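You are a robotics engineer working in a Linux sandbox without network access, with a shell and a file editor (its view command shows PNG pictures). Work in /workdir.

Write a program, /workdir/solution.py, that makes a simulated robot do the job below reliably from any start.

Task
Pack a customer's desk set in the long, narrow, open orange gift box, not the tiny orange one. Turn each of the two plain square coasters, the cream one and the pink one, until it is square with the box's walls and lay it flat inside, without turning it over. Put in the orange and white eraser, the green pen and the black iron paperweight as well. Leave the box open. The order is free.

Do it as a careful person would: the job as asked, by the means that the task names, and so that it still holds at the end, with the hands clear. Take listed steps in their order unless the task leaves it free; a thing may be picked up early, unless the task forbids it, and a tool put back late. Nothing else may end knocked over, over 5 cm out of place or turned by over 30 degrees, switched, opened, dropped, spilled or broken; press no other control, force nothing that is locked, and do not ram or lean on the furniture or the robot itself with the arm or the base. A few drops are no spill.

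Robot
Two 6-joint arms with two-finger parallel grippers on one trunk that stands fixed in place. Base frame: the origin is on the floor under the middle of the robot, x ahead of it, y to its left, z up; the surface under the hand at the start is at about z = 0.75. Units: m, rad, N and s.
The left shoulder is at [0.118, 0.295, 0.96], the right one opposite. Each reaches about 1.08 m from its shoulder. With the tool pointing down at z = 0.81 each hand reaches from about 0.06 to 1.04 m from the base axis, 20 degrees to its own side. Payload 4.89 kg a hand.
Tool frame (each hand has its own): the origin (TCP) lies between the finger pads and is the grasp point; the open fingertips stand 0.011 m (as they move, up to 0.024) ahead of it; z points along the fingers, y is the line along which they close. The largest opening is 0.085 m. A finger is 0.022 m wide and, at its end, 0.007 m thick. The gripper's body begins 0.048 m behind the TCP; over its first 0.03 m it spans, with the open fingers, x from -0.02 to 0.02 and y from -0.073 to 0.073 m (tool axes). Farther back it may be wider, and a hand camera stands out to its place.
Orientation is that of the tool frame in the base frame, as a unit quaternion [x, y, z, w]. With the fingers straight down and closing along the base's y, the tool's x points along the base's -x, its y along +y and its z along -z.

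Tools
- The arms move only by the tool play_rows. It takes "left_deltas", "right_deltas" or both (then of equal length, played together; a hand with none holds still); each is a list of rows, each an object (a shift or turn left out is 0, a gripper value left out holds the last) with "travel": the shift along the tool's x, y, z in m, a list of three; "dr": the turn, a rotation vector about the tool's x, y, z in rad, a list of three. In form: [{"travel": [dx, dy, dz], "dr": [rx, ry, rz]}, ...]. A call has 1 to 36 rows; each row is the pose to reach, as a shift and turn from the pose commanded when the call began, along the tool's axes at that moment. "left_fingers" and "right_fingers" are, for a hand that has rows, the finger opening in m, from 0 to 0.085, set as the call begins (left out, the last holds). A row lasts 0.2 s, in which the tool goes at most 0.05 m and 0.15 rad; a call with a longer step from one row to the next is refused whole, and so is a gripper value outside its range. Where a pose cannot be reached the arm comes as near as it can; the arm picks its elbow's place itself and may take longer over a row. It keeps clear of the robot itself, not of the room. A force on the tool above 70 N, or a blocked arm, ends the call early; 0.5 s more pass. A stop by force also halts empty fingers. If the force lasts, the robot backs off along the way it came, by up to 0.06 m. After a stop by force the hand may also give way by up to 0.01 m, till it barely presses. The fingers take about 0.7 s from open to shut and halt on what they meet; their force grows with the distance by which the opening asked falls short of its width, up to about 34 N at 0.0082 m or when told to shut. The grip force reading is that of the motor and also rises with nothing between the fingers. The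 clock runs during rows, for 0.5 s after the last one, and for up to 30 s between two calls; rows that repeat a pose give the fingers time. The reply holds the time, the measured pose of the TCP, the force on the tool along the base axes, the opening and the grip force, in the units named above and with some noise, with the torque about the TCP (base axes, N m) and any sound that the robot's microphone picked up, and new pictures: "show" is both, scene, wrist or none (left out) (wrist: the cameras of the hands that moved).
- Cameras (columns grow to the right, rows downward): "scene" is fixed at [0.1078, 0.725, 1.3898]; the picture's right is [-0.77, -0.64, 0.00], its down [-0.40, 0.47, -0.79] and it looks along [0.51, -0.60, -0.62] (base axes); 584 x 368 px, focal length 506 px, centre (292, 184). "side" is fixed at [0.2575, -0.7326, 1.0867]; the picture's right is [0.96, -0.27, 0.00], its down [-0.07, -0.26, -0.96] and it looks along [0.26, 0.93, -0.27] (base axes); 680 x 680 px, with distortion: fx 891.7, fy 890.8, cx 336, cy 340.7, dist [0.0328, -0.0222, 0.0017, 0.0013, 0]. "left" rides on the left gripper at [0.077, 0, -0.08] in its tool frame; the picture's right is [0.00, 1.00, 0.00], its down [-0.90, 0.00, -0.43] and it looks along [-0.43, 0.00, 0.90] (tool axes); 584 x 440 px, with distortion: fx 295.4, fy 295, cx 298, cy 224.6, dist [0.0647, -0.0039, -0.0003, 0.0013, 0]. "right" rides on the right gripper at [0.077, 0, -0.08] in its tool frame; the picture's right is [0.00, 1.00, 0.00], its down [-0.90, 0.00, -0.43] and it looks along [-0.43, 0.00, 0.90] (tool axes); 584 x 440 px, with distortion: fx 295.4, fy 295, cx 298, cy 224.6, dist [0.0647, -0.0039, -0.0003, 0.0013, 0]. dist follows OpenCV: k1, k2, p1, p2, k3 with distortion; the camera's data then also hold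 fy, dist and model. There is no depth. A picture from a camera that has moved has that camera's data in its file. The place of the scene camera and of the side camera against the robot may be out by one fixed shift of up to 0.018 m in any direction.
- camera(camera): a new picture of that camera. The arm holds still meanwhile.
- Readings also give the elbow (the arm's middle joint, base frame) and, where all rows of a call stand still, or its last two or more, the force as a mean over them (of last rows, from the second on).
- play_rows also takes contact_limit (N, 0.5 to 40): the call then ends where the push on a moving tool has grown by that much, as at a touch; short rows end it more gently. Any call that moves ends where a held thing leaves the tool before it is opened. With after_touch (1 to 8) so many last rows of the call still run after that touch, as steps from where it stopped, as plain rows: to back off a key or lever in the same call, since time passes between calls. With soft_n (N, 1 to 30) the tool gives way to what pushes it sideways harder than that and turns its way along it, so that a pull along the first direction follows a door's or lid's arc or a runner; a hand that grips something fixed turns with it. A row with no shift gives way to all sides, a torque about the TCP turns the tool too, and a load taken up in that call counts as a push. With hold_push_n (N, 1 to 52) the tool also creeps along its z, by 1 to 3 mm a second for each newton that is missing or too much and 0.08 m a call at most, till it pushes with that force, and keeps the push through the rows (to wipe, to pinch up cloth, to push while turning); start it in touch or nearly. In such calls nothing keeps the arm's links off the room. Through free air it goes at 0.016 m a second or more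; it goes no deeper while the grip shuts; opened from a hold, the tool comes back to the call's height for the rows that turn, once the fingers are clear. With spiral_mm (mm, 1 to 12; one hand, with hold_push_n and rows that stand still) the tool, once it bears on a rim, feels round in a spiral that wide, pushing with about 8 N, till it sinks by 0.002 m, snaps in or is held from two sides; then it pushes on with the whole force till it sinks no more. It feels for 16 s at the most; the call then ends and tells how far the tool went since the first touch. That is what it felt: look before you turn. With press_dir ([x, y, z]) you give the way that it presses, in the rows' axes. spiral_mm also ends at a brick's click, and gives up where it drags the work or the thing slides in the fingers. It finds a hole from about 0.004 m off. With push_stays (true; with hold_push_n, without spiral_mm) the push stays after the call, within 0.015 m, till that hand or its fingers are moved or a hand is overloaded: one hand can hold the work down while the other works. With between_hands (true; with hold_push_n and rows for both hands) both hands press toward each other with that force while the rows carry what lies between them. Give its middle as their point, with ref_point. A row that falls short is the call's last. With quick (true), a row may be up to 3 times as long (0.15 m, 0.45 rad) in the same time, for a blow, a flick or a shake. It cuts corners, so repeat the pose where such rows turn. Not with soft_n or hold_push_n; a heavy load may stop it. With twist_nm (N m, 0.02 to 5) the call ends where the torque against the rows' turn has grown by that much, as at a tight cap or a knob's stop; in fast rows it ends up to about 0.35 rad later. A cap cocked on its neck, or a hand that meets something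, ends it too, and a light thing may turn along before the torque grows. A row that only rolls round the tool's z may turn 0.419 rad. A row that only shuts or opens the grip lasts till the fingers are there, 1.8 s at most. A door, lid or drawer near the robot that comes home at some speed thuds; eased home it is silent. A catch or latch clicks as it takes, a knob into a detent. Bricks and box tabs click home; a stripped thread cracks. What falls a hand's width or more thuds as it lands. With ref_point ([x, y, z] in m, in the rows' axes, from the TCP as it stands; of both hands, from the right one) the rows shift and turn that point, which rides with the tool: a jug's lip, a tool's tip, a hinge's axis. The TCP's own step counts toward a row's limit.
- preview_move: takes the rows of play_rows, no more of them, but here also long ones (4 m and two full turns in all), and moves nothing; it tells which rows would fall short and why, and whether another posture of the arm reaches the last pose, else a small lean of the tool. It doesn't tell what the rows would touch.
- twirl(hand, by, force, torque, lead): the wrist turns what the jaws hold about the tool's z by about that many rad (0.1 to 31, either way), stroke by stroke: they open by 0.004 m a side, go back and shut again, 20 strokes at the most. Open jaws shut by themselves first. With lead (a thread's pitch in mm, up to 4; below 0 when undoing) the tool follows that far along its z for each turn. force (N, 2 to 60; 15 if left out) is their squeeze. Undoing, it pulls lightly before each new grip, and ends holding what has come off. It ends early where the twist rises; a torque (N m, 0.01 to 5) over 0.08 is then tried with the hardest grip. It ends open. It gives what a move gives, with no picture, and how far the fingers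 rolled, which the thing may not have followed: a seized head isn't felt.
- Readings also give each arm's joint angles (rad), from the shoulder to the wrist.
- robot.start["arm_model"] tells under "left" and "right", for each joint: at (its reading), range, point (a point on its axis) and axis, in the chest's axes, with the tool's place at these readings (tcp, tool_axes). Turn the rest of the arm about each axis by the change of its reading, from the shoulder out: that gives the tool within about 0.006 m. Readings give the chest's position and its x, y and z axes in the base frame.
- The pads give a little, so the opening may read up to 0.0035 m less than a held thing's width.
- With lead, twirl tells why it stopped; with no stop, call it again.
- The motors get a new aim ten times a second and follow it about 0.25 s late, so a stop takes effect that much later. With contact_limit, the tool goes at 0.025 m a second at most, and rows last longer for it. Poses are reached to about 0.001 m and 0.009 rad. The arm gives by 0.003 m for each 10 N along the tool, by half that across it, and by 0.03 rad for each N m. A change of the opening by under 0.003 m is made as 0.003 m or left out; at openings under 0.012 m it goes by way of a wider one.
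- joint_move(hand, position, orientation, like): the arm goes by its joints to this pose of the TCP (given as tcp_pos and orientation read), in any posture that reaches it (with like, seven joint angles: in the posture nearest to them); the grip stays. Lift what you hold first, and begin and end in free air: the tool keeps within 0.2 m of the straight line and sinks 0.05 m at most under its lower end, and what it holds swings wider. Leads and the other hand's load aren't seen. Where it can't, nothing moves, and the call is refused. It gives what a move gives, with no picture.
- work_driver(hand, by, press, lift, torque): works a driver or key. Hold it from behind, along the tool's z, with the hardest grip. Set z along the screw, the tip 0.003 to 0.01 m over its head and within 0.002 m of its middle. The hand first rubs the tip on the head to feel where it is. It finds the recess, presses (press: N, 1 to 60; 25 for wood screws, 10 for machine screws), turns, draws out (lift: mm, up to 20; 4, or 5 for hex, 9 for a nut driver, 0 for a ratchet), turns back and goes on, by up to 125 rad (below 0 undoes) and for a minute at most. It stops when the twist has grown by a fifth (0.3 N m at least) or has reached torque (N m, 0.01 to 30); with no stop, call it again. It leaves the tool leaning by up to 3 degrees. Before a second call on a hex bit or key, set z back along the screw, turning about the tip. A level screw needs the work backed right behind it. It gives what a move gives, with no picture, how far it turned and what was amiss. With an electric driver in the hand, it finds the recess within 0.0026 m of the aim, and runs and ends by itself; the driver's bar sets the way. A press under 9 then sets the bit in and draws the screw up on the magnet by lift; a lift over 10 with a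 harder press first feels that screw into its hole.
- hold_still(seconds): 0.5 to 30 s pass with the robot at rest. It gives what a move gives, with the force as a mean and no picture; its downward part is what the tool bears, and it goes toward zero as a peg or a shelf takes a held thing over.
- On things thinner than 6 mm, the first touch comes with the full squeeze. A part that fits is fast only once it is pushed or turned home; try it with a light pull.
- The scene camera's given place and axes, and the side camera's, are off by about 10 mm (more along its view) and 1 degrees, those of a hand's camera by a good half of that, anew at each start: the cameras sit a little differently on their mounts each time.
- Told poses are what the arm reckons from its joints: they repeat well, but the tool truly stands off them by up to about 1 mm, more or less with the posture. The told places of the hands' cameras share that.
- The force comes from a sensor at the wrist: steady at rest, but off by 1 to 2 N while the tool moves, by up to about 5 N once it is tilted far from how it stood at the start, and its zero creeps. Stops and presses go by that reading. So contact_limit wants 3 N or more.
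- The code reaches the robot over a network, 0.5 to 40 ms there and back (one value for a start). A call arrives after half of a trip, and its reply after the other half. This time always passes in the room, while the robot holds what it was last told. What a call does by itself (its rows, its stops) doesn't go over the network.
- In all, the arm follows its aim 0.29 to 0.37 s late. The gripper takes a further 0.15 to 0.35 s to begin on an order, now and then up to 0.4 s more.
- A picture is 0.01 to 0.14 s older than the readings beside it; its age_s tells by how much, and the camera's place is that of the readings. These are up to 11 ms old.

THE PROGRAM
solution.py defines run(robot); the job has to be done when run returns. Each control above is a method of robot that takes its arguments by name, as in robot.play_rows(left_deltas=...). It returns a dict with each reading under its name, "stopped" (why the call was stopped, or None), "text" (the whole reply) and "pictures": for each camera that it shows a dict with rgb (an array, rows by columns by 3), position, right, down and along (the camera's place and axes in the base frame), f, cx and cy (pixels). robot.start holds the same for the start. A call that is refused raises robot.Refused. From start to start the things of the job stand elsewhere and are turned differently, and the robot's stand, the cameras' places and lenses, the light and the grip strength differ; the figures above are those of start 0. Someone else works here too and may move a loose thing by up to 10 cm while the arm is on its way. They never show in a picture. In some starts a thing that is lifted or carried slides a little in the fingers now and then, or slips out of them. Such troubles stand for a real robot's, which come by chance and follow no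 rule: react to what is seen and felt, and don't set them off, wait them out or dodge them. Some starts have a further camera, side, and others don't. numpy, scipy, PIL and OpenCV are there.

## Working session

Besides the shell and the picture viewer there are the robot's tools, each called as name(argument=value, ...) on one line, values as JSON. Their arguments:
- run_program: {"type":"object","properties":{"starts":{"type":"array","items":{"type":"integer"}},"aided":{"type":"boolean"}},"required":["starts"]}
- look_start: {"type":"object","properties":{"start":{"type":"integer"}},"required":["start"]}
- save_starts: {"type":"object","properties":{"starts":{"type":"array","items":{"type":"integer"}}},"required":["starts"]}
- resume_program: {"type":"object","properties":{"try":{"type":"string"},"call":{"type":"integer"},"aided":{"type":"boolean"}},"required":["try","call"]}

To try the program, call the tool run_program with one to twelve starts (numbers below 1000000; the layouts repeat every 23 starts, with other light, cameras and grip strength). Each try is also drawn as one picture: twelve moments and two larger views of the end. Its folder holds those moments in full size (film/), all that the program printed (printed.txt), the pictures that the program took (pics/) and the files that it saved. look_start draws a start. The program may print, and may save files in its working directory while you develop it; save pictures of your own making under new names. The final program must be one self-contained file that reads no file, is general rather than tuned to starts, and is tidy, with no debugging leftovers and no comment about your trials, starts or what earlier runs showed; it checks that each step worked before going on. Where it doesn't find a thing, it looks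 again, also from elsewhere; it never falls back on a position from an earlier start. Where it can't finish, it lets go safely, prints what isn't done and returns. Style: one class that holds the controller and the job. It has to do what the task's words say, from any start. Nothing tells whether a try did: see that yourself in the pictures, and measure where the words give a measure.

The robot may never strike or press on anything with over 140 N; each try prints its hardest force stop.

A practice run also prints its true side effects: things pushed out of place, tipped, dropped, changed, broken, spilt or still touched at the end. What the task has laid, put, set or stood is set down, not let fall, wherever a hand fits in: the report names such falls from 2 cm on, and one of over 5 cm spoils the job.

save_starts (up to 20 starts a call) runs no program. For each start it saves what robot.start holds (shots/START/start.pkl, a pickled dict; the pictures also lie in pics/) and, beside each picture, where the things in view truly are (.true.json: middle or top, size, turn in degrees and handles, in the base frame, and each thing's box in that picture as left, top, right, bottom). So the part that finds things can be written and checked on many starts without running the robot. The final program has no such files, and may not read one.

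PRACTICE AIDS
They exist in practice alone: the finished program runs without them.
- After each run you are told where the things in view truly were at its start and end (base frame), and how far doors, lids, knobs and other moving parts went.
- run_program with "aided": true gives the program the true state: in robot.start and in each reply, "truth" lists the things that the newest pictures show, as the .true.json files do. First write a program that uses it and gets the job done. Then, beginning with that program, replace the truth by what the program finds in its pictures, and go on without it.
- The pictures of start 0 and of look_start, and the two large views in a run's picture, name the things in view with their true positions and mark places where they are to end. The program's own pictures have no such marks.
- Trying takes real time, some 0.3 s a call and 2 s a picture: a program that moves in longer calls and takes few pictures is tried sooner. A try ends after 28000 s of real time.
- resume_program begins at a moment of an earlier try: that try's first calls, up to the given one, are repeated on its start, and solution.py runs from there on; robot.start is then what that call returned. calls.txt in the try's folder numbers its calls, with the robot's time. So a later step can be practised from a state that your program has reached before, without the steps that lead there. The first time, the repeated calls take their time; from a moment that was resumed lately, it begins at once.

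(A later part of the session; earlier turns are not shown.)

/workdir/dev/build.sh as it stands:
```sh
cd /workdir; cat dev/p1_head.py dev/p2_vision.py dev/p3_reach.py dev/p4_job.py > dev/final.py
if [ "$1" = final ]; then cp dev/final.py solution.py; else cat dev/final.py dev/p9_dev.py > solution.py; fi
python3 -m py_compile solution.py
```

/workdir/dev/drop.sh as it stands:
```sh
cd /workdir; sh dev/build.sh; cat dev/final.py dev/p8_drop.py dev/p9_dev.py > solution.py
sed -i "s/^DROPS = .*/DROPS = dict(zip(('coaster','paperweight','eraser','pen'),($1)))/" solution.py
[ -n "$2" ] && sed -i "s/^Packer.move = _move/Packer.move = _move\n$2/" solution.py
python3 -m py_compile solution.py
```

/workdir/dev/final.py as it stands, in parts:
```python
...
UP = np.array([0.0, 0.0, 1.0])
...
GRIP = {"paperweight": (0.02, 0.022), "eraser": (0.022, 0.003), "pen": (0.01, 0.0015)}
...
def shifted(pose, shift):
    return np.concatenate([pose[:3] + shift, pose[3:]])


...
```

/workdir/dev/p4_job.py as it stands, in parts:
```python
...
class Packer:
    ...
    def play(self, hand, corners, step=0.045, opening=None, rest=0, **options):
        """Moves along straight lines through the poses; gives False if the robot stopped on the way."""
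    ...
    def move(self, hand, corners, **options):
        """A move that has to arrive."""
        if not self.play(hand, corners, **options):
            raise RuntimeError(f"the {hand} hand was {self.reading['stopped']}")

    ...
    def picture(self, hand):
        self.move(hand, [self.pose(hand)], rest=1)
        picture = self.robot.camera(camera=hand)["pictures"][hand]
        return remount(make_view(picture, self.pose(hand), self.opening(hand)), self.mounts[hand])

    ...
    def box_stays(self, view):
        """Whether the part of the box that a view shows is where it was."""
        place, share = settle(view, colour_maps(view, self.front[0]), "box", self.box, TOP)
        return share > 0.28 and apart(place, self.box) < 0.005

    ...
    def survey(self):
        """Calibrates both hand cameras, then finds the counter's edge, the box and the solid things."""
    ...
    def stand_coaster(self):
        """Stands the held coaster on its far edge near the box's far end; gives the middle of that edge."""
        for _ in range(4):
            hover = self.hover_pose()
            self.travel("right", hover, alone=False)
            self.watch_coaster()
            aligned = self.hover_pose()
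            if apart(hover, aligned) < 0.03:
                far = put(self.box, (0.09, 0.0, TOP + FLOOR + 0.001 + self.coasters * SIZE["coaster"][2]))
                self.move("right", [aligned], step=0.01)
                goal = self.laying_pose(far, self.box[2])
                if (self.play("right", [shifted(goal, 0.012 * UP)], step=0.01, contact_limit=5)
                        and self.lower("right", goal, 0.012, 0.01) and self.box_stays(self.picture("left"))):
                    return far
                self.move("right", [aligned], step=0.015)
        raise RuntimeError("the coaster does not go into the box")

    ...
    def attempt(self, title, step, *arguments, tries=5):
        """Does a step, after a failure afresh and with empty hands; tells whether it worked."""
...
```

View /workdir/dev/v.jpg

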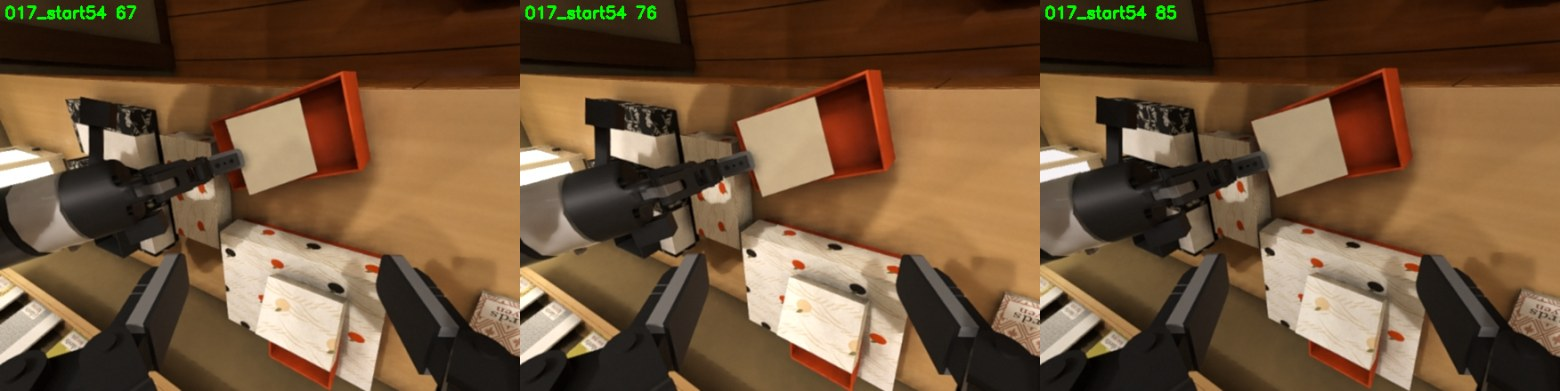

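```bash
cd /workdir && python3 - <<'E'
p='dev/p4_job.py'; s=open(p).read()
old=s[s.index("                if (self.play(\"right\", [shifted(goal, 0.012 * UP)]"):s.index("                self.move(\"right\", [aligned], step=0.015)")]
new='''                if self.play("right", [shifted(goal, 0.012 * UP)], step=0.01, contact_limit=5):
                    self.play("right", [shifted(goal, -0.005 * UP)], step=0.002, contact_limit=3)
                    if self.box_stays(self.picture("left")):
                        return far
'''
s=s.replace(old,new); open(p,'w').write(s)
E
cat >> dev/p8_drop.py <<'E'
def _solids(self):
    self.survey(); self.coasters = 2
    for name in [*GRIP] * 2:
        if name not in self.packed: self.attempt(name, self.pack_solid, name, tries=3)
    print(list(self.packed))
E
sh dev/drop.sh 0,1,1,1 "Packer.run = lambda s: _solids(s)"
```

```text
(no output)
```

run_program(starts=[56,57,59,60,61,63], aided=true)

```text
start 56: the program ran to its end; ended at 545 s after 269 calls; force stops 2, the hardest at 79 N; side effects: eraser tipped; paperweight tipped; box fruit small was pushed out of place; box fruit small is still touched; pen is still touched; paperweight was dropped, not set down; picture: runs/018_start56/film.png
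truly, at the start (base frame, m): cream pulp coaster middle [0.554, -0.044, 0.751], turned 101.0 degrees; small persimmon gift box top [0.562, -0.241, 0.753], turned -47.0 degrees; pink pulp coaster middle [0.607, 0.124, 0.751], turned -56.0 degrees; pen middle [0.683, 0.237, 0.755], turned -146.0 degrees; eraser middle [0.51, 0.379, 0.756], turned 159.0 degrees; iron paperweight middle [0.805, 0.29, 0.77], turned -126.0 degrees; orange trinket box lid middle [0.758, -0.173, 0.857], turned -88.0 degrees; small persimmon gift box middle [0.562, -0.241, 0.778], turned -47.0 degrees; grass letter envelope pack middle [0.927, 0.467, 1.163], turned -90.0 degrees; scroll letter envelope pack middle [0.927, 0.478, 0.967], turned -90.0 degrees; grass greeting card pack middle [0.635, 0.41, 0.753], turned -91.0 degrees; vine greeting card pack middle [0.75, 0.47, 0.753], turned -88.0 degrees; vine letter envelope pack middle [0.929, 0.628, 1.163], turned -90.0 degrees; large persimmon gift box lid middle [0.79, -0.205, 0.794], turned -89.0 degrees; grass letter envelope pack middle [0.929, 0.638, 0.967], turned -90.0 degrees; orange trinket box middle [0.832, -0.17, 0.841], turned -88.0 degrees
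truly, at the end (base frame, m): cream pulp coaster middle [0.554, -0.035, 0.751], turned 106.0 degrees; small persimmon gift box top [0.575, -0.187, 0.752], turned -67.0 degrees; pink pulp coaster middle [0.607, 0.124, 0.751], turned -56.0 degrees; pen middle [0.604, -0.129, 0.81], turned 140.0 degrees; eraser middle [0.556, -0.143, 0.759], turned 157.0 degrees; iron paperweight middle [0.606, -0.212, 0.769], turned 94.0 degrees; small persimmon gift box middle [0.575, -0.187, 0.777], turned -67.0 degrees; orange trinket box lid middle [0.758, -0.173, 0.857], turned -88.0 degrees; large persimmon gift box lid middle [0.79, -0.205, 0.794], turned -89.0 degrees; large persimmon gift box middle [0.79, -0.205, 0.784], turned -89.0 degrees; orange trinket box middle [0.832, -0.17, 0.841], turned -88.0 degrees; small persimmon gift box lid middle [0.65, -0.43, 0.772], turned 0.0 degrees; lozenge greeting card pack middle [0.79, 0.1, 0.753], turned -89.0 degrees; wave greeting card pack middle [0.532, 0.66, 0.753], turned -90.0 degrees; blossom letter envelope pack middle [0.927, 0.009, 0.967], turned -90.0 degrees; lozenge postcard pack middle [0.929, -0.232, 1.054], turned -90.0 degrees
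truly, parts that move: eleventh counter door turns from 0 (shut) to 100 (open) degrees: 0 at the start, 0 to 0 on the way, 0 at the end
paperweight: the paperweight is gone from the fingers
paperweight: no paperweight is to be seen
paperweight: no paperweight is to be seen
eraser: the eraser is gone from the fingers
pen: the pen is gone from the fingers
pen: the right hand was stopped in row 6 (right hand): the force on the tool changed by as much as was asked; the commanded pose now lies on the row's line, as far along as the tool got
pen: the right hand fell short
paperweight: the right hand fell short
paperweight: the right hand was stopped in row 2 (right hand): the force on the tool passed its limit at 79 N (the readings are from after the stop); the commanded pose is now the measured one
paperweight: the right hand fell short
pen: the right hand fell short
pen: the right hand was stopped in row 2 (right hand): the force on the tool passed its limit at 76 N (the readings are from after the stop); the commanded pose is now the measured one
pen: the right hand fell short
['eraser']

start 57: the program ran to its end; ended at 933 s after 449 calls; force stops 0; side effects: eraser tipped; paperweight tipped; paperweight was dropped, not set down; iron paperweight was let fall 6 cm into its place; picture: runs/018_start57/film.png
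truly, at the start (base frame, m): cream pulp coaster middle [0.589, -0.024, 0.751], turned -97.0 degrees; small persimmon gift box top [0.612, -0.233, 0.753], turned 113.0 degrees; pink pulp coaster middle [0.567, 0.098, 0.751], turned -161.0 degrees; pen middle [0.589, 0.214, 0.755], turned -22.0 degrees; eraser middle [0.558, 0.383, 0.756], turned 154.0 degrees; iron paperweight middle [0.89, 0.262, 0.77], turned 68.0 degrees; small persimmon gift box middle [0.612, -0.233, 0.778], turned 113.0 degrees; orange trinket box lid middle [0.808, -0.223, 0.857], turned -88.0 degrees; grass greeting card pack middle [0.685, 0.36, 0.753], turned -91.0 degrees; wave greeting card pack middle [0.582, 0.61, 0.753], turned -90.0 degrees; vine greeting card pack middle [0.8, 0.42, 0.753], turned -88.0 degrees; large persimmon gift box lid middle [0.84, -0.255, 0.794], turned -89.0 degrees; orange trinket box middle [0.882, -0.22, 0.841], turned -88.0 degrees; large persimmon gift box middle [0.84, -0.255, 0.784], turned -89.0 degrees; blossom greeting card pack middle [0.682, 0.65, 0.753], turned -87.0 degrees; grass letter envelope pack middle [0.977, 0.417, 1.163], turned -90.0 degrees
truly, at the end (base frame, m): cream pulp coaster middle [0.589, -0.024, 0.751], turned -97.0 degrees; small persimmon gift box top [0.612, -0.233, 0.753], turned 113.0 degrees; pink pulp coaster middle [0.567, 0.098, 0.751], turned -161.0 degrees; pen middle [0.608, -0.159, 0.806], turned 6.0 degrees; eraser middle [0.598, -0.144, 0.783], turned -169.0 degrees; iron paperweight middle [0.593, -0.177, 0.769], turned -143.0 degrees; vine greeting card pack middle [0.8, 0.42, 0.753], turned -88.0 degrees; scroll letter envelope pack middle [0.977, 0.428, 0.967], turned -90.0 degrees; grass letter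 envelope pack middle [0.979, 0.588, 0.967], turned -90.0 degrees; grass greeting card pack middle [0.685, 0.36, 0.753], turned -91.0 degrees; blossom greeting card pack middle [0.682, 0.65, 0.753], turned -87.0 degrees; blossom folded card pack middle [0.85, 0.71, 0.753], turned -92.0 degrees; wave greeting card pack middle [0.582, 0.61, 0.753], turned -90.0 degrees; lozenge letter envelope pack middle [0.977, 0.267, 0.967], turned -90.0 degrees; vine letter envelope pack middle [0.979, 0.578, 1.163], turned -90.0 degrees; grass letter envelope pack middle [0.977, 0.417, 1.163], turned -90.0 degrees
truly, parts that move: eleventh counter door turns from 0 (shut) to 100 (open) degrees: 0 at the start, 0 to 0 on the way, 0 at the end
paperweight: the paperweight is gone from the fingers
paperweight: no paperweight is to be seen
paperweight: no paperweight is to be seen
eraser: the eraser is gone from the fingers
eraser: no hand gets at the eraser
eraser: no hand gets at the eraser
pen: the pen is gone from the fingers
paperweight: no paperweight is to be seen
paperweight: no paperweight is to be seen
paperweight: no paperweight is to be seen
eraser: no hand gets at the eraser
eraser: no hand gets at the eraser
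eraser: no hand gets at the eraser
['pen']

start 59: the program ran to its end; ended at 1328 s after 650 calls; force stops 0; side effects: paperweight tipped; pen is still touched; paperweight was dropped, not set down; iron paperweight was let fall 22 cm into its place; picture: runs/018_start59/film.png
truly, at the start (base frame, m): cream pulp coaster middle [0.553, -0.028, 0.751], turned 1.0 degrees; small persimmon gift box top [0.599, -0.293, 0.753], turned -82.0 degrees; pink pulp coaster middle [0.497, 0.068, 0.751], turned -84.0 degrees; pen middle [0.515, 0.176, 0.755], turned -5.0 degrees; eraser middle [0.756, 0.269, 0.756], turned -52.0 degrees; iron paperweight middle [0.866, 0.189, 0.77], turned 16.0 degrees; orange trinket box lid middle [0.758, -0.223, 0.857], turned -88.0 degrees; small persimmon gift box middle [0.599, -0.293, 0.778], turned -82.0 degrees; large persimmon gift box lid middle [0.79, -0.255, 0.794], turned -89.0 degrees; orange trinket box middle [0.832, -0.22, 0.841], turned -88.0 degrees; grass greeting card pack middle [0.635, 0.36, 0.753], turned -91.0 degrees; large persimmon gift box middle [0.79, -0.255, 0.784], turned -89.0 degrees; lozenge postcard pack middle [0.929, -0.282, 1.054], turned -90.0 degrees; small persimmon gift box lid middle [0.65, -0.48, 0.772], turned 0.0 degrees; scroll letter envelope pack middle [0.927, 0.255, 1.162], turned -90.0 degrees; lozenge letter envelope pack middle [0.927, 0.267, 0.967], turned -90.0 degrees
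truly, at the end (base frame, m): cream pulp coaster middle [0.553, -0.028, 0.751], turned 1.0 degrees; small persimmon gift box top [0.601, -0.293, 0.753], turned -82.0 degrees; pink pulp coaster middle [0.497, 0.068, 0.751], turned -84.0 degrees; pen middle [0.601, -0.296, 0.804], turned -50.0 degrees; eraser middle [0.646, -0.085, 0.756], turned -42.0 degrees; iron paperweight middle [0.601, -0.275, 0.769], turned -96.0 degrees; small persimmon gift box middle [0.601, -0.293, 0.778], turned -82.0 degrees; orange trinket box lid middle [0.758, -0.223, 0.857], turned -88.0 degrees; small persimmon gift box lid middle [0.65, -0.48, 0.772], turned 0.0 degrees; large persimmon gift box lid middle [0.79, -0.255, 0.794], turned -89.0 degrees; large persimmon gift box middle [0.79, -0.255, 0.784], turned -89.0 degrees; orange trinket box middle [0.832, -0.22, 0.841], turned -88.0 degrees; small black vine gift box lid middle [0.558, -0.69, 0.787], turned -92.0 degrees; small black vine gift box middle [0.558, -0.69, 0.778], turned -92.0 degrees; black trinket box lid middle [0.687, -0.682, 0.861], turned -89.0 degrees; lozenge postcard pack middle [0.929, -0.282, 1.054], turned -90.0 degrees
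truly, parts that move: twelfth counter door turns from 0 (shut) to 100 (open) degrees: 0 at the start, 0 to 0 on the way, 0 at the end
paperweight: the paperweight is gone from the fingers
paperweight: no paperweight is to be seen
paperweight: no paperweight is to be seen
eraser: the left hand was stopped in row 20 (left hand): the held thing left the tool; the commanded pose is now the measured one
eraser: the left hand was stopped in row 4 (left hand): the force on the tool changed by as much as was asked; the commanded pose now lies on the row's line, as far along as the tool got
eraser: the left hand was stopped in row 4 (left hand): the force on the tool changed by as much as was asked; the commanded pose now lies on the row's line, as far along as the tool got
pen: the pen is gone from the fingers
pen: the left hand was stopped in row 4 (left hand): the force on the tool changed by as much as was asked; the commanded pose now lies on the row's line, as far along as the tool got
pen: the left hand was stopped in row 5 (left hand): the force on the tool changed by as much as was asked; the commanded pose now lies on the row's line, as far along as the tool got
paperweight: no paperweight is to be seen
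paperweight: no paperweight is to be seen
paperweight: no paperweight is to be seen
eraser: the left hand was stopped in row 5 (left hand): the force on the tool changed by as much as was asked; the commanded pose now lies on the row's line, as far along as the tool got
eraser: the left hand was stopped in row 4 (left hand): the force on the tool changed by as much as was asked; the commanded pose now lies on the row's line, as far along as the tool got
eraser: the left hand was stopped in row 4 (left hand): the force on the tool changed by as much as was asked; the commanded pose now lies on the row's line, as far along as the tool got
pen: the pen is gone from the fingers
pen: the left hand was stopped in row 4 (left hand): the force on the tool changed by as much as was asked; the commanded pose now lies on the row's line, as far along as the tool got
pen: the left hand was stopped in row 5 (left hand): the force on the tool changed by as much as was asked; the commanded pose now lies on the row's line, as far along as the tool got
[]

start 60: the program ran to its end; ended at 976 s after 495 calls; force stops 0; side effects: eraser tipped; paperweight tipped; eraser was dropped, not set down; paperweight was dropped, not set down; eraser was let fall 8 cm into its place; iron paperweight was let fall 10 cm into its place; picture: runs/018_start60/film.png
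truly, at the start (base frame, m): cream pulp coaster middle [0.51, -0.172, 0.751], turned 163.0 degrees; small persimmon gift box top [0.587, -0.358, 0.753], turned 89.0 degrees; pink pulp coaster middle [0.501, -0.008, 0.751], turned 91.0 degrees; pen middle [0.596, 0.099, 0.755], turned 168.0 degrees; eraser middle [0.496, 0.263, 0.756], turned -112.0 degrees; iron paperweight middle [0.837, 0.188, 0.77], turned -16.0 degrees; orange trinket box lid middle [0.758, -0.323, 0.857], turned -88.0 degrees; small persimmon gift box middle [0.587, -0.358, 0.778], turned 89.0 degrees; large persimmon gift box lid middle [0.79, -0.355, 0.794], turned -89.0 degrees; orange trinket box middle [0.832, -0.32, 0.841], turned -88.0 degrees; large persimmon gift box middle [0.79, -0.355, 0.784], turned -89.0 degrees; lozenge postcard pack middle [0.929, -0.382, 1.054], turned -90.0 degrees; grass greeting card pack middle [0.635, 0.26, 0.753], turned -91.0 degrees; blossom letter envelope pack middle [0.927, -0.141, 0.967], turned -90.0 degrees; small persimmon gift box lid middle [0.65, -0.58, 0.772], turned 0.0 degrees; fern letter envelope pack middle [0.926, -0.155, 1.162], turned -90.0 degrees
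truly, at the end (base frame, m): cream pulp coaster middle [0.51, -0.172, 0.751], turned 163.0 degrees; small persimmon gift box top [0.587, -0.358, 0.753], turned 89.0 degrees; pink pulp coaster middle [0.501, -0.008, 0.751], turned 91.0 degrees; pen middle [0.585, -0.36, 0.759], turned 121.0 degrees; eraser middle [0.627, -0.219, 0.756], turned 155.0 degrees; iron paperweight middle [0.682, -0.204, 0.766], turned -57.0 degrees; grass letter envelope pack middle [0.929, 0.488, 0.967], turned -90.0 degrees; blossom folded card pack middle [0.8, 0.61, 0.753], turned -92.0 degrees; blossom greeting card pack middle [0.632, 0.55, 0.753], turned -87.0 degrees; lozenge note pad middle [0.928, 0.673, 0.964], turned -90.0 degrees; vine greeting card pack middle [0.75, 0.32, 0.753], turned -88.0 degrees; scroll letter envelope pack middle [0.927, 0.328, 0.967], turned -90.0 degrees; wave greeting card pack middle [0.532, 0.51, 0.753], turned -90.0 degrees; vine letter envelope pack middle [0.929, 0.478, 1.163], turned -90.0 degrees; scroll name card pack middle [0.926, 0.676, 1.103], turned -90.0 degrees; grass greeting card pack middle [0.635, 0.26, 0.753], turned -91.0 degrees
truly, parts that move: eleventh counter door turns from 0 (shut) to 100 (open) degrees: 0 at the start, 0 to 0 on the way, 0 at the end; thirteenth counter door turns from 0 (shut) to 100 (open) degrees: 0 at the start, 0 to 0 on the way, 0 at the end
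paperweight: the paperweight is gone from the fingers
paperweight: no paperweight is to be seen
paperweight: no paperweight is to be seen
eraser: the eraser is gone from the fingers
eraser: no hand gets at the eraser
eraser: no hand gets at the eraser
pen: the fingers missed the pen
pen: the pen is gone from the fingers
paperweight: no paperweight is to be seen
paperweight: no paperweight is to be seen
paperweight: no paperweight is to be seen
eraser: no hand gets at the eraser
eraser: no hand gets at the eraser
eraser: no hand gets at the eraser
['pen']

start 61: the program ran to its end; ended at 239 s after 127 calls; force stops 0; side effects: eraser tipped; eraser was dropped, not set down; eraser was let fall 7 cm into its place; picture: runs/018_start61/film.png
truly, at the start (base frame, m): cream pulp coaster middle [0.662, -0.136, 0.751], turned -104.0 degrees; small persimmon gift box top [0.592, -0.301, 0.753], turned 17.0 degrees; pink pulp coaster middle [0.609, 0.063, 0.751], turned -64.0 degrees; pen middle [0.877, 0.216, 0.755], turned 7.0 degrees; eraser middle [0.543, 0.296, 0.756], turned -17.0 degrees; iron paperweight middle [0.889, 0.141, 0.77], turned 26.0 degrees; small persimmon gift box middle [0.592, -0.301, 0.778], turned 17.0 degrees; grass greeting card pack middle [0.685, 0.31, 0.753], turned -91.0 degrees; orange trinket box lid middle [0.808, -0.273, 0.857], turned -88.0 degrees; vine greeting card pack middle [0.8, 0.37, 0.753], turned -88.0 degrees; lozenge letter envelope pack middle [0.977, 0.217, 0.967], turned -90.0 degrees; scroll letter envelope pack middle [0.977, 0.205, 1.162], turned -90.0 degrees; large persimmon gift box lid middle [0.84, -0.305, 0.794], turned -89.0 degrees; grass letter envelope pack middle [0.977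, 0.367, 1.163], turned -90.0 degrees; scroll letter envelope pack middle [0.977, 0.378, 0.967], turned -90.0 degrees; orange trinket box middle [0.882, -0.27, 0.841], turned -88.0 degrees
truly, at the end (base frame, m): cream pulp coaster middle [0.662, -0.136, 0.751], turned -104.0 degrees; small persimmon gift box top [0.592, -0.301, 0.753], turned 17.0 degrees; pink pulp coaster middle [0.609, 0.063, 0.751], turned -64.0 degrees; pen middle [0.877, 0.216, 0.755], turned 7.0 degrees; eraser middle [0.652, -0.276, 0.759], turned -12.0 degrees; iron paperweight middle [0.532, -0.308, 0.773], turned 101.0 degrees; lozenge letter envelope pack middle [0.979, 0.048, 1.163], turned -90.0 degrees; fern letter envelope pack middle [0.976, -0.105, 1.162], turned -90.0 degrees; fern letter envelope pack middle [0.979, 0.061, 0.967], turned -90.0 degrees; blossom letter envelope pack middle [0.977, -0.091, 0.967], turned -90.0 degrees; lozenge greeting card pack middle [0.84, 0.0, 0.753], turned -89.0 degrees; scroll letter envelope pack middle [0.977, 0.205, 1.162], turned -90.0 degrees; orange trinket box lid middle [0.808, -0.273, 0.857], turned -88.0 degrees; lozenge letter envelope pack middle [0.977, 0.217, 0.967], turned -90.0 degrees; wave greeting card pack middle [0.582, 0.56, 0.753], turned -90.0 degrees; orange trinket box middle [0.882, -0.27, 0.841], turned -88.0 degrees
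truly, parts that move: thirteenth counter door turns from 0 (shut) to 100 (open) degrees: 0 at the start, 0 to 0 on the way, 0 at the end; eleventh counter door turns from 0 (shut) to 100 (open) degrees: 0 at the start, 0 to 0 on the way, 0 at the end
paperweight: the paperweight is gone from the fingers
paperweight: the left hand was stopped in row 19 (left hand): the held thing left the tool; the commanded pose is now the measured one
eraser: the eraser is gone from the fingers
pen: no hand can move the pen to a bare spot
pen: no hand can move the pen to a bare spot
pen: no hand can move the pen to a bare spot
pen: no hand can move the pen to a bare spot
pen: no hand can move the pen to a bare spot
pen: no hand can move the pen to a bare spot
['paperweight', 'eraser']

start 63: the program ran to its end; ended at 1326 s after 630 calls; force stops 0; side effects: eraser tipped; paperweight tipped; eraser was dropped, not set down; paperweight was dropped, not set down; pen was let fall 4 cm into its place; eraser was let fall 7 cm into its place; picture: runs/018_start63/film.png
truly, at the start (base frame, m): cream pulp coaster middle [0.584, -0.027, 0.751], turned 65.0 degrees; small persimmon gift box top [0.601, -0.218, 0.753], turned 97.0 degrees; pink pulp coaster middle [0.511, 0.146, 0.751], turned 39.0 degrees; pen middle [0.617, 0.24, 0.755], turned 162.0 degrees; eraser middle [0.547, 0.462, 0.756], turned -64.0 degrees; iron paperweight middle [0.865, 0.367, 0.77], turned -175.0 degrees; orange trinket box lid middle [0.758, -0.173, 0.857], turned -88.0 degrees; grass greeting card pack middle [0.635, 0.41, 0.753], turned -91.0 degrees; small persimmon gift box middle [0.601, -0.218, 0.778], turned 97.0 degrees; scroll letter envelope pack middle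 [0.927, 0.478, 0.967], turned -90.0 degrees; grass letter envelope pack middle [0.927, 0.467, 1.163], turned -90.0 degrees; lozenge letter envelope pack middle [0.927, 0.317, 0.967], turned -90.0 degrees; vine greeting card pack middle [0.75, 0.47, 0.753], turned -88.0 degrees; scroll letter envelope pack middle [0.927, 0.305, 1.162], turned -90.0 degrees; large persimmon gift box lid middle [0.79, -0.205, 0.794], turned -89.0 degrees; orange trinket box middle [0.832, -0.17, 0.841], turned -88.0 degrees
truly, at the end (base frame, m): cream pulp coaster middle [0.584, -0.027, 0.751], turned 65.0 degrees; small persimmon gift box top [0.602, -0.218, 0.753], turned 97.0 degrees; pink pulp coaster middle [0.511, 0.146, 0.751], turned 39.0 degrees; pen middle [0.641, -0.181, 0.781], turned 100.0 degrees; eraser middle [0.627, -0.107, 0.761], turned 7.0 degrees; iron paperweight middle [0.604, -0.186, 0.769], turned -12.0 degrees; vine greeting card pack middle [0.75, 0.47, 0.753], turned -88.0 degrees; scroll letter envelope pack middle [0.927, 0.478, 0.967], turned -90.0 degrees; grass greeting card pack middle [0.635, 0.41, 0.753], turned -91.0 degrees; grass letter envelope pack middle [0.929, 0.638, 0.967], turned -90.0 degrees; lozenge letter envelope pack middle [0.927, 0.317, 0.967], turned -90.0 degrees; blossom greeting card pack middle [0.632, 0.7, 0.753], turned -87.0 degrees; grass letter envelope pack middle [0.927, 0.467, 1.163], turned -90.0 degrees; blossom folded card pack middle [0.8, 0.76, 0.753], turned -92.0 degrees; wave greeting card pack middle [0.532, 0.66, 0.753], turned -90.0 degrees; vine letter envelope pack middle [0.929, 0.628, 1.163], turned -90.0 degrees
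truly, parts that move: eleventh counter door turns from 0 (shut) to 100 (open) degrees: 0 at the start, 0 to 0 on the way, 0 at the end
paperweight: the paperweight is gone from the fingers
paperweight: no paperweight is to be seen
paperweight: no paperweight is to be seen
eraser: the eraser is gone from the fingers
eraser: no eraser is to be seen
eraser: no eraser is to be seen
pen: the pen is gone from the fingers
paperweight: no paperweight is to be seen
paperweight: no paperweight is to be seen
paperweight: no paperweight is to be seen
eraser: no hand gets at the eraser
eraser: no hand gets at the eraser
eraser: no hand gets at the eraser
['pen']
```

```bash
cd /workdir && sh dev/build.sh && grep -A22 -m1 "> pack_solid pen" runs/018_start61/log.txt | cut -c1-250; echo ======; sed -n '/^DROP pen/,$p' runs/018_start56/log.txt | cut -c1-215 | sed -n 1,44p
```

```text
> pack_solid pen
> plan_closely pen [ 0.5872 -0.3031  0.864 ] 0.757
> set_aside pen
  #110 move<_move r 10 t228 {'right_fingers': 0.085} [ 0.6796 -0.0015  1.0848] [  0. -10.   0.] F [-0.5, -0.4, -0.3] w 0.0853 g 0.1  
> picture right
  #111 move<_move r 2 t229  [ 0.6796 -0.0018  1.0848] [  0. -10.   0.] F [-0.3, -0.5, -0.4] w 0.0853 g 0.1  
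  #112 camera right
!! set_aside RuntimeError('no hand can move the pen to a bare spot')
!! pack_solid RuntimeError('no hand can move the pen to a bare spot')
> pack_solid pen
> plan_closely pen [ 0.5872 -0.3031  0.864 ] 0.757
> set_aside pen
  #113 move<_move r 1 t230 {'right_fingers': 0.085} [ 0.6807 -0.0025  1.0849] [  0. -10.   0.] F [-0.3, -0.4, -0.3] w 0.0853 g 0.0  
> picture right
  #114 move<_move r 2 t231  [ 0.6808 -0.0026  1.085 ] [  0. -10.   0.] F [-0.6, -0.4, -0.3] w 0.0853 g 0.0  
  #115 camera right
!! set_aside RuntimeError('no hand can move the pen to a bare spot')
!! pack_solid RuntimeError('no hand can move the pen to a bare spot')
> pack_solid pen
> plan_closely pen [ 0.5872 -0.3031  0.864 ] 0.757
> set_aside pen
  #116 move<_move r 2 t232 {'right_fingers': 0.085} [ 0.6806 -0.0014  1.0848] [  0. -10.   0.] F [-0.3, -0.5, -0.2] w 0.0853 g 0.0  
> picture right
======
DROP pen out -0.002
  #240 move<_move l 21 t484  [ 0.5817 -0.1817  0.8828] [-9.  0.  0.] F [0.0, 0.5, 0.1] w 0.0101 g 38.0  
  #241 move<_move l 4 t485 {'left_fingers': 0.0221} [ 0.5818 -0.1817  0.8828] [-9.  0.  0.] F [0.0, 0.5, 0.2] w 0.0216 g 0.1  
  #242 move<_move l 1 t487 {'left_fingers': 0.0} [ 0.5818 -0.1816  0.8828] [-9.  0.  0.] F [-0.2, 0.8, 0.3] w 0.0 g 30.7  
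!! pack_solid RuntimeError('the pen is gone from the fingers')
> pack_solid pen
> search pen [ 0.582  -0.1822  0.8618]
  #243 move<_move l 20 t491  [0.4391 0.4754 1.0993] [-2.  0. -0.] F [-0.1, 0.7, 0.2] w 0.0 g 30.2  
  #244 move<_move l 4 t493  [0.4    0.6506 1.1012] [ 0. -0.  0.] F [0.1, 0.3, 0.2] w 0.0 g 30.7  
  #245 move<_move r 15 t497 {'right_fingers': 0.085} [ 0.6278 -0.1828  1.0087] [ -0. -10.   0.] F [-0.4, 0.2, 0.1] w 0.0853 g 0.0  
> picture right
  #246 move<_move r 2 t498  [ 0.6278 -0.1828  1.0086] [ -0. -10.   0.] F [-0.6, 0.1, 0.3] w 0.0853 g 0.0  
  #247 camera right pen[0.601, -0.129, 0.756] y140 t90
   find pen [ 0.6024 -0.1292  2.4436] q0.68 err(1.4 -0.2 0.0)
< search [ 0.6024 -0.1292  2.4436]
> plan_closely pen [ 0.5649 -0.2431  2.8684] 0.757
  #248 move<_move r 15 t504  [ 0.3991 -0.6503  1.0998] [-0. -0.  0.] F [0.3, 0.4, 0.2] w 0.0853 g 0.1  
  #249 move<_move l 19 t508 {'left_fingers': 0.085} [ 0.6148 -0.1434  0.8752] [-40. -10.   0.] F [0.5, 0.5, 0.5] w 0.0853 g 0.0  
> picture left
  #250 move<_move l 2 t509  [ 0.6149 -0.1431  0.8764] [-40. -10.   0.] F [0.2, 0.4, 0.9] w 0.0853 g 0.1  
  #251 camera left
   find pen [ 0.602  -0.1296  2.443 ] q0.71 err(1.0 -0.6 -0.0)
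< plan_closely namespace(hand='right', grip=array([ 0.6072, -0.1339,  0.7783, -0.6986, -0.3491,  0.    ]), place=array([ 0.602 , -0.1296,  2.443 ]), ground=np.float64(0.75), turn=np.float64(0.0))
> pick pen
  #252 move<_move l 19 t515  [0.3992 0.6489 1.1014] [ 0.  0. -0.] F [0.6, 0.4, -0.4] w 0.0853 g 0.0  
  #253 move<_move r 19 t519 {'right_fingers': 0.085} [ 0.6346 -0.1559  0.8726] [-40. -20.   0.] F [-0.9, 0.0, 1.0] w 0.0853 g 0.1  
  #254 move<_move r 7 t521 {'right_fingers': 0.027999999999999997} [ 0.6179 -0.143   0.8163] [-40. -20.   0.] F [-0.6, -0.7, 0.5] w 0.0275 g 0.1  
  #255 move<_move r 4 t523 {'contact_limit': 5} [ 0.6068 -0.1337  0.787 ] [-40. -20.  -0.] F [-0.2, -0.3, 0.5] w 0.0275 g 0.1  
  #256 lower<pick r 5 t525 {'contact_limit': 3} [ 0.6068 -0.1343  0.7779] [-40. -20.   0.] F [-0.9, 0.2, 0.5] w 0.0275 g 0.0  
  #257 move<_move r 1 t526 {'right_fingers': 0.0} [ 0.6068 -0.1343  0.7779] [-40. -20.   0.] F [-0.5, -0.1, 0.5] w 0.0101 g 37.4  
  #258 move<_move r 5 t527  [ 0.6205 -0.1448  0.8252] [-40. -20.  -0.] F [-1.1, 0.0, -0.1] w 0.0101 g 38.3  
  #259 move<_move r 19 t532  [ 0.5714 -0.2451  0.8557] [-16. -20.   0.] F [-1.1, -0.3, 1.1] w 0.0101 g 38.0  
> picture right
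  #260 move<_move r 2 t533  [ 0.5712 -0.2452  0.856 ] [-16. -20.   0.] F [-0.9, 0.1, 0.9] w 0.0101 g 37.6  
  #261 camera right pen[0.564, -0.243, 0.834] y164 t90
> box_stays
   settle box [ 0.0007 -0.0001  0.0015] 0.41
< box_stays True
> set_down [ 0.5713 -0.2449  0.7853 -0.2732 -0.3491  0.    ]
  #262 move<_move r 6 t536 {'contact_limit': 5} [ 0.5709 -0.2443  0.8148] [-16. -20.   0.] F [-1.2, 0.1, 1.5] w 0.0101 g 37.8 stopped in row 6 (right hand): TOUCH; the commanded pose now lies on the row's line, as f
!! set_down RuntimeError("the right hand was stopped in row 6 (right hand): the force on the tool changed by as much as was asked; the commanded pose now lies on the row's line, as far along as the tool got")
!! pack_solid RuntimeError("the right hand was stopped in row 6 (right hand): the force on the tool changed by as much as was asked; the commanded pose now lies on the row's line, as far along as the tool got")
  #263 move<_move r 9 t538  [ 0.6087 -0.1329  0.831 ] [-40. -20.   1.] F [-3.4, -0.9, 31.5] w 0.0101 g 37.4  
  #264 move<_move r 2 t539  [ 0.6087 -0.134   0.8287] [-40. -20.   1.] F [-4.8, 0.8, 56.5] w 0.0101 g 37.9  
```

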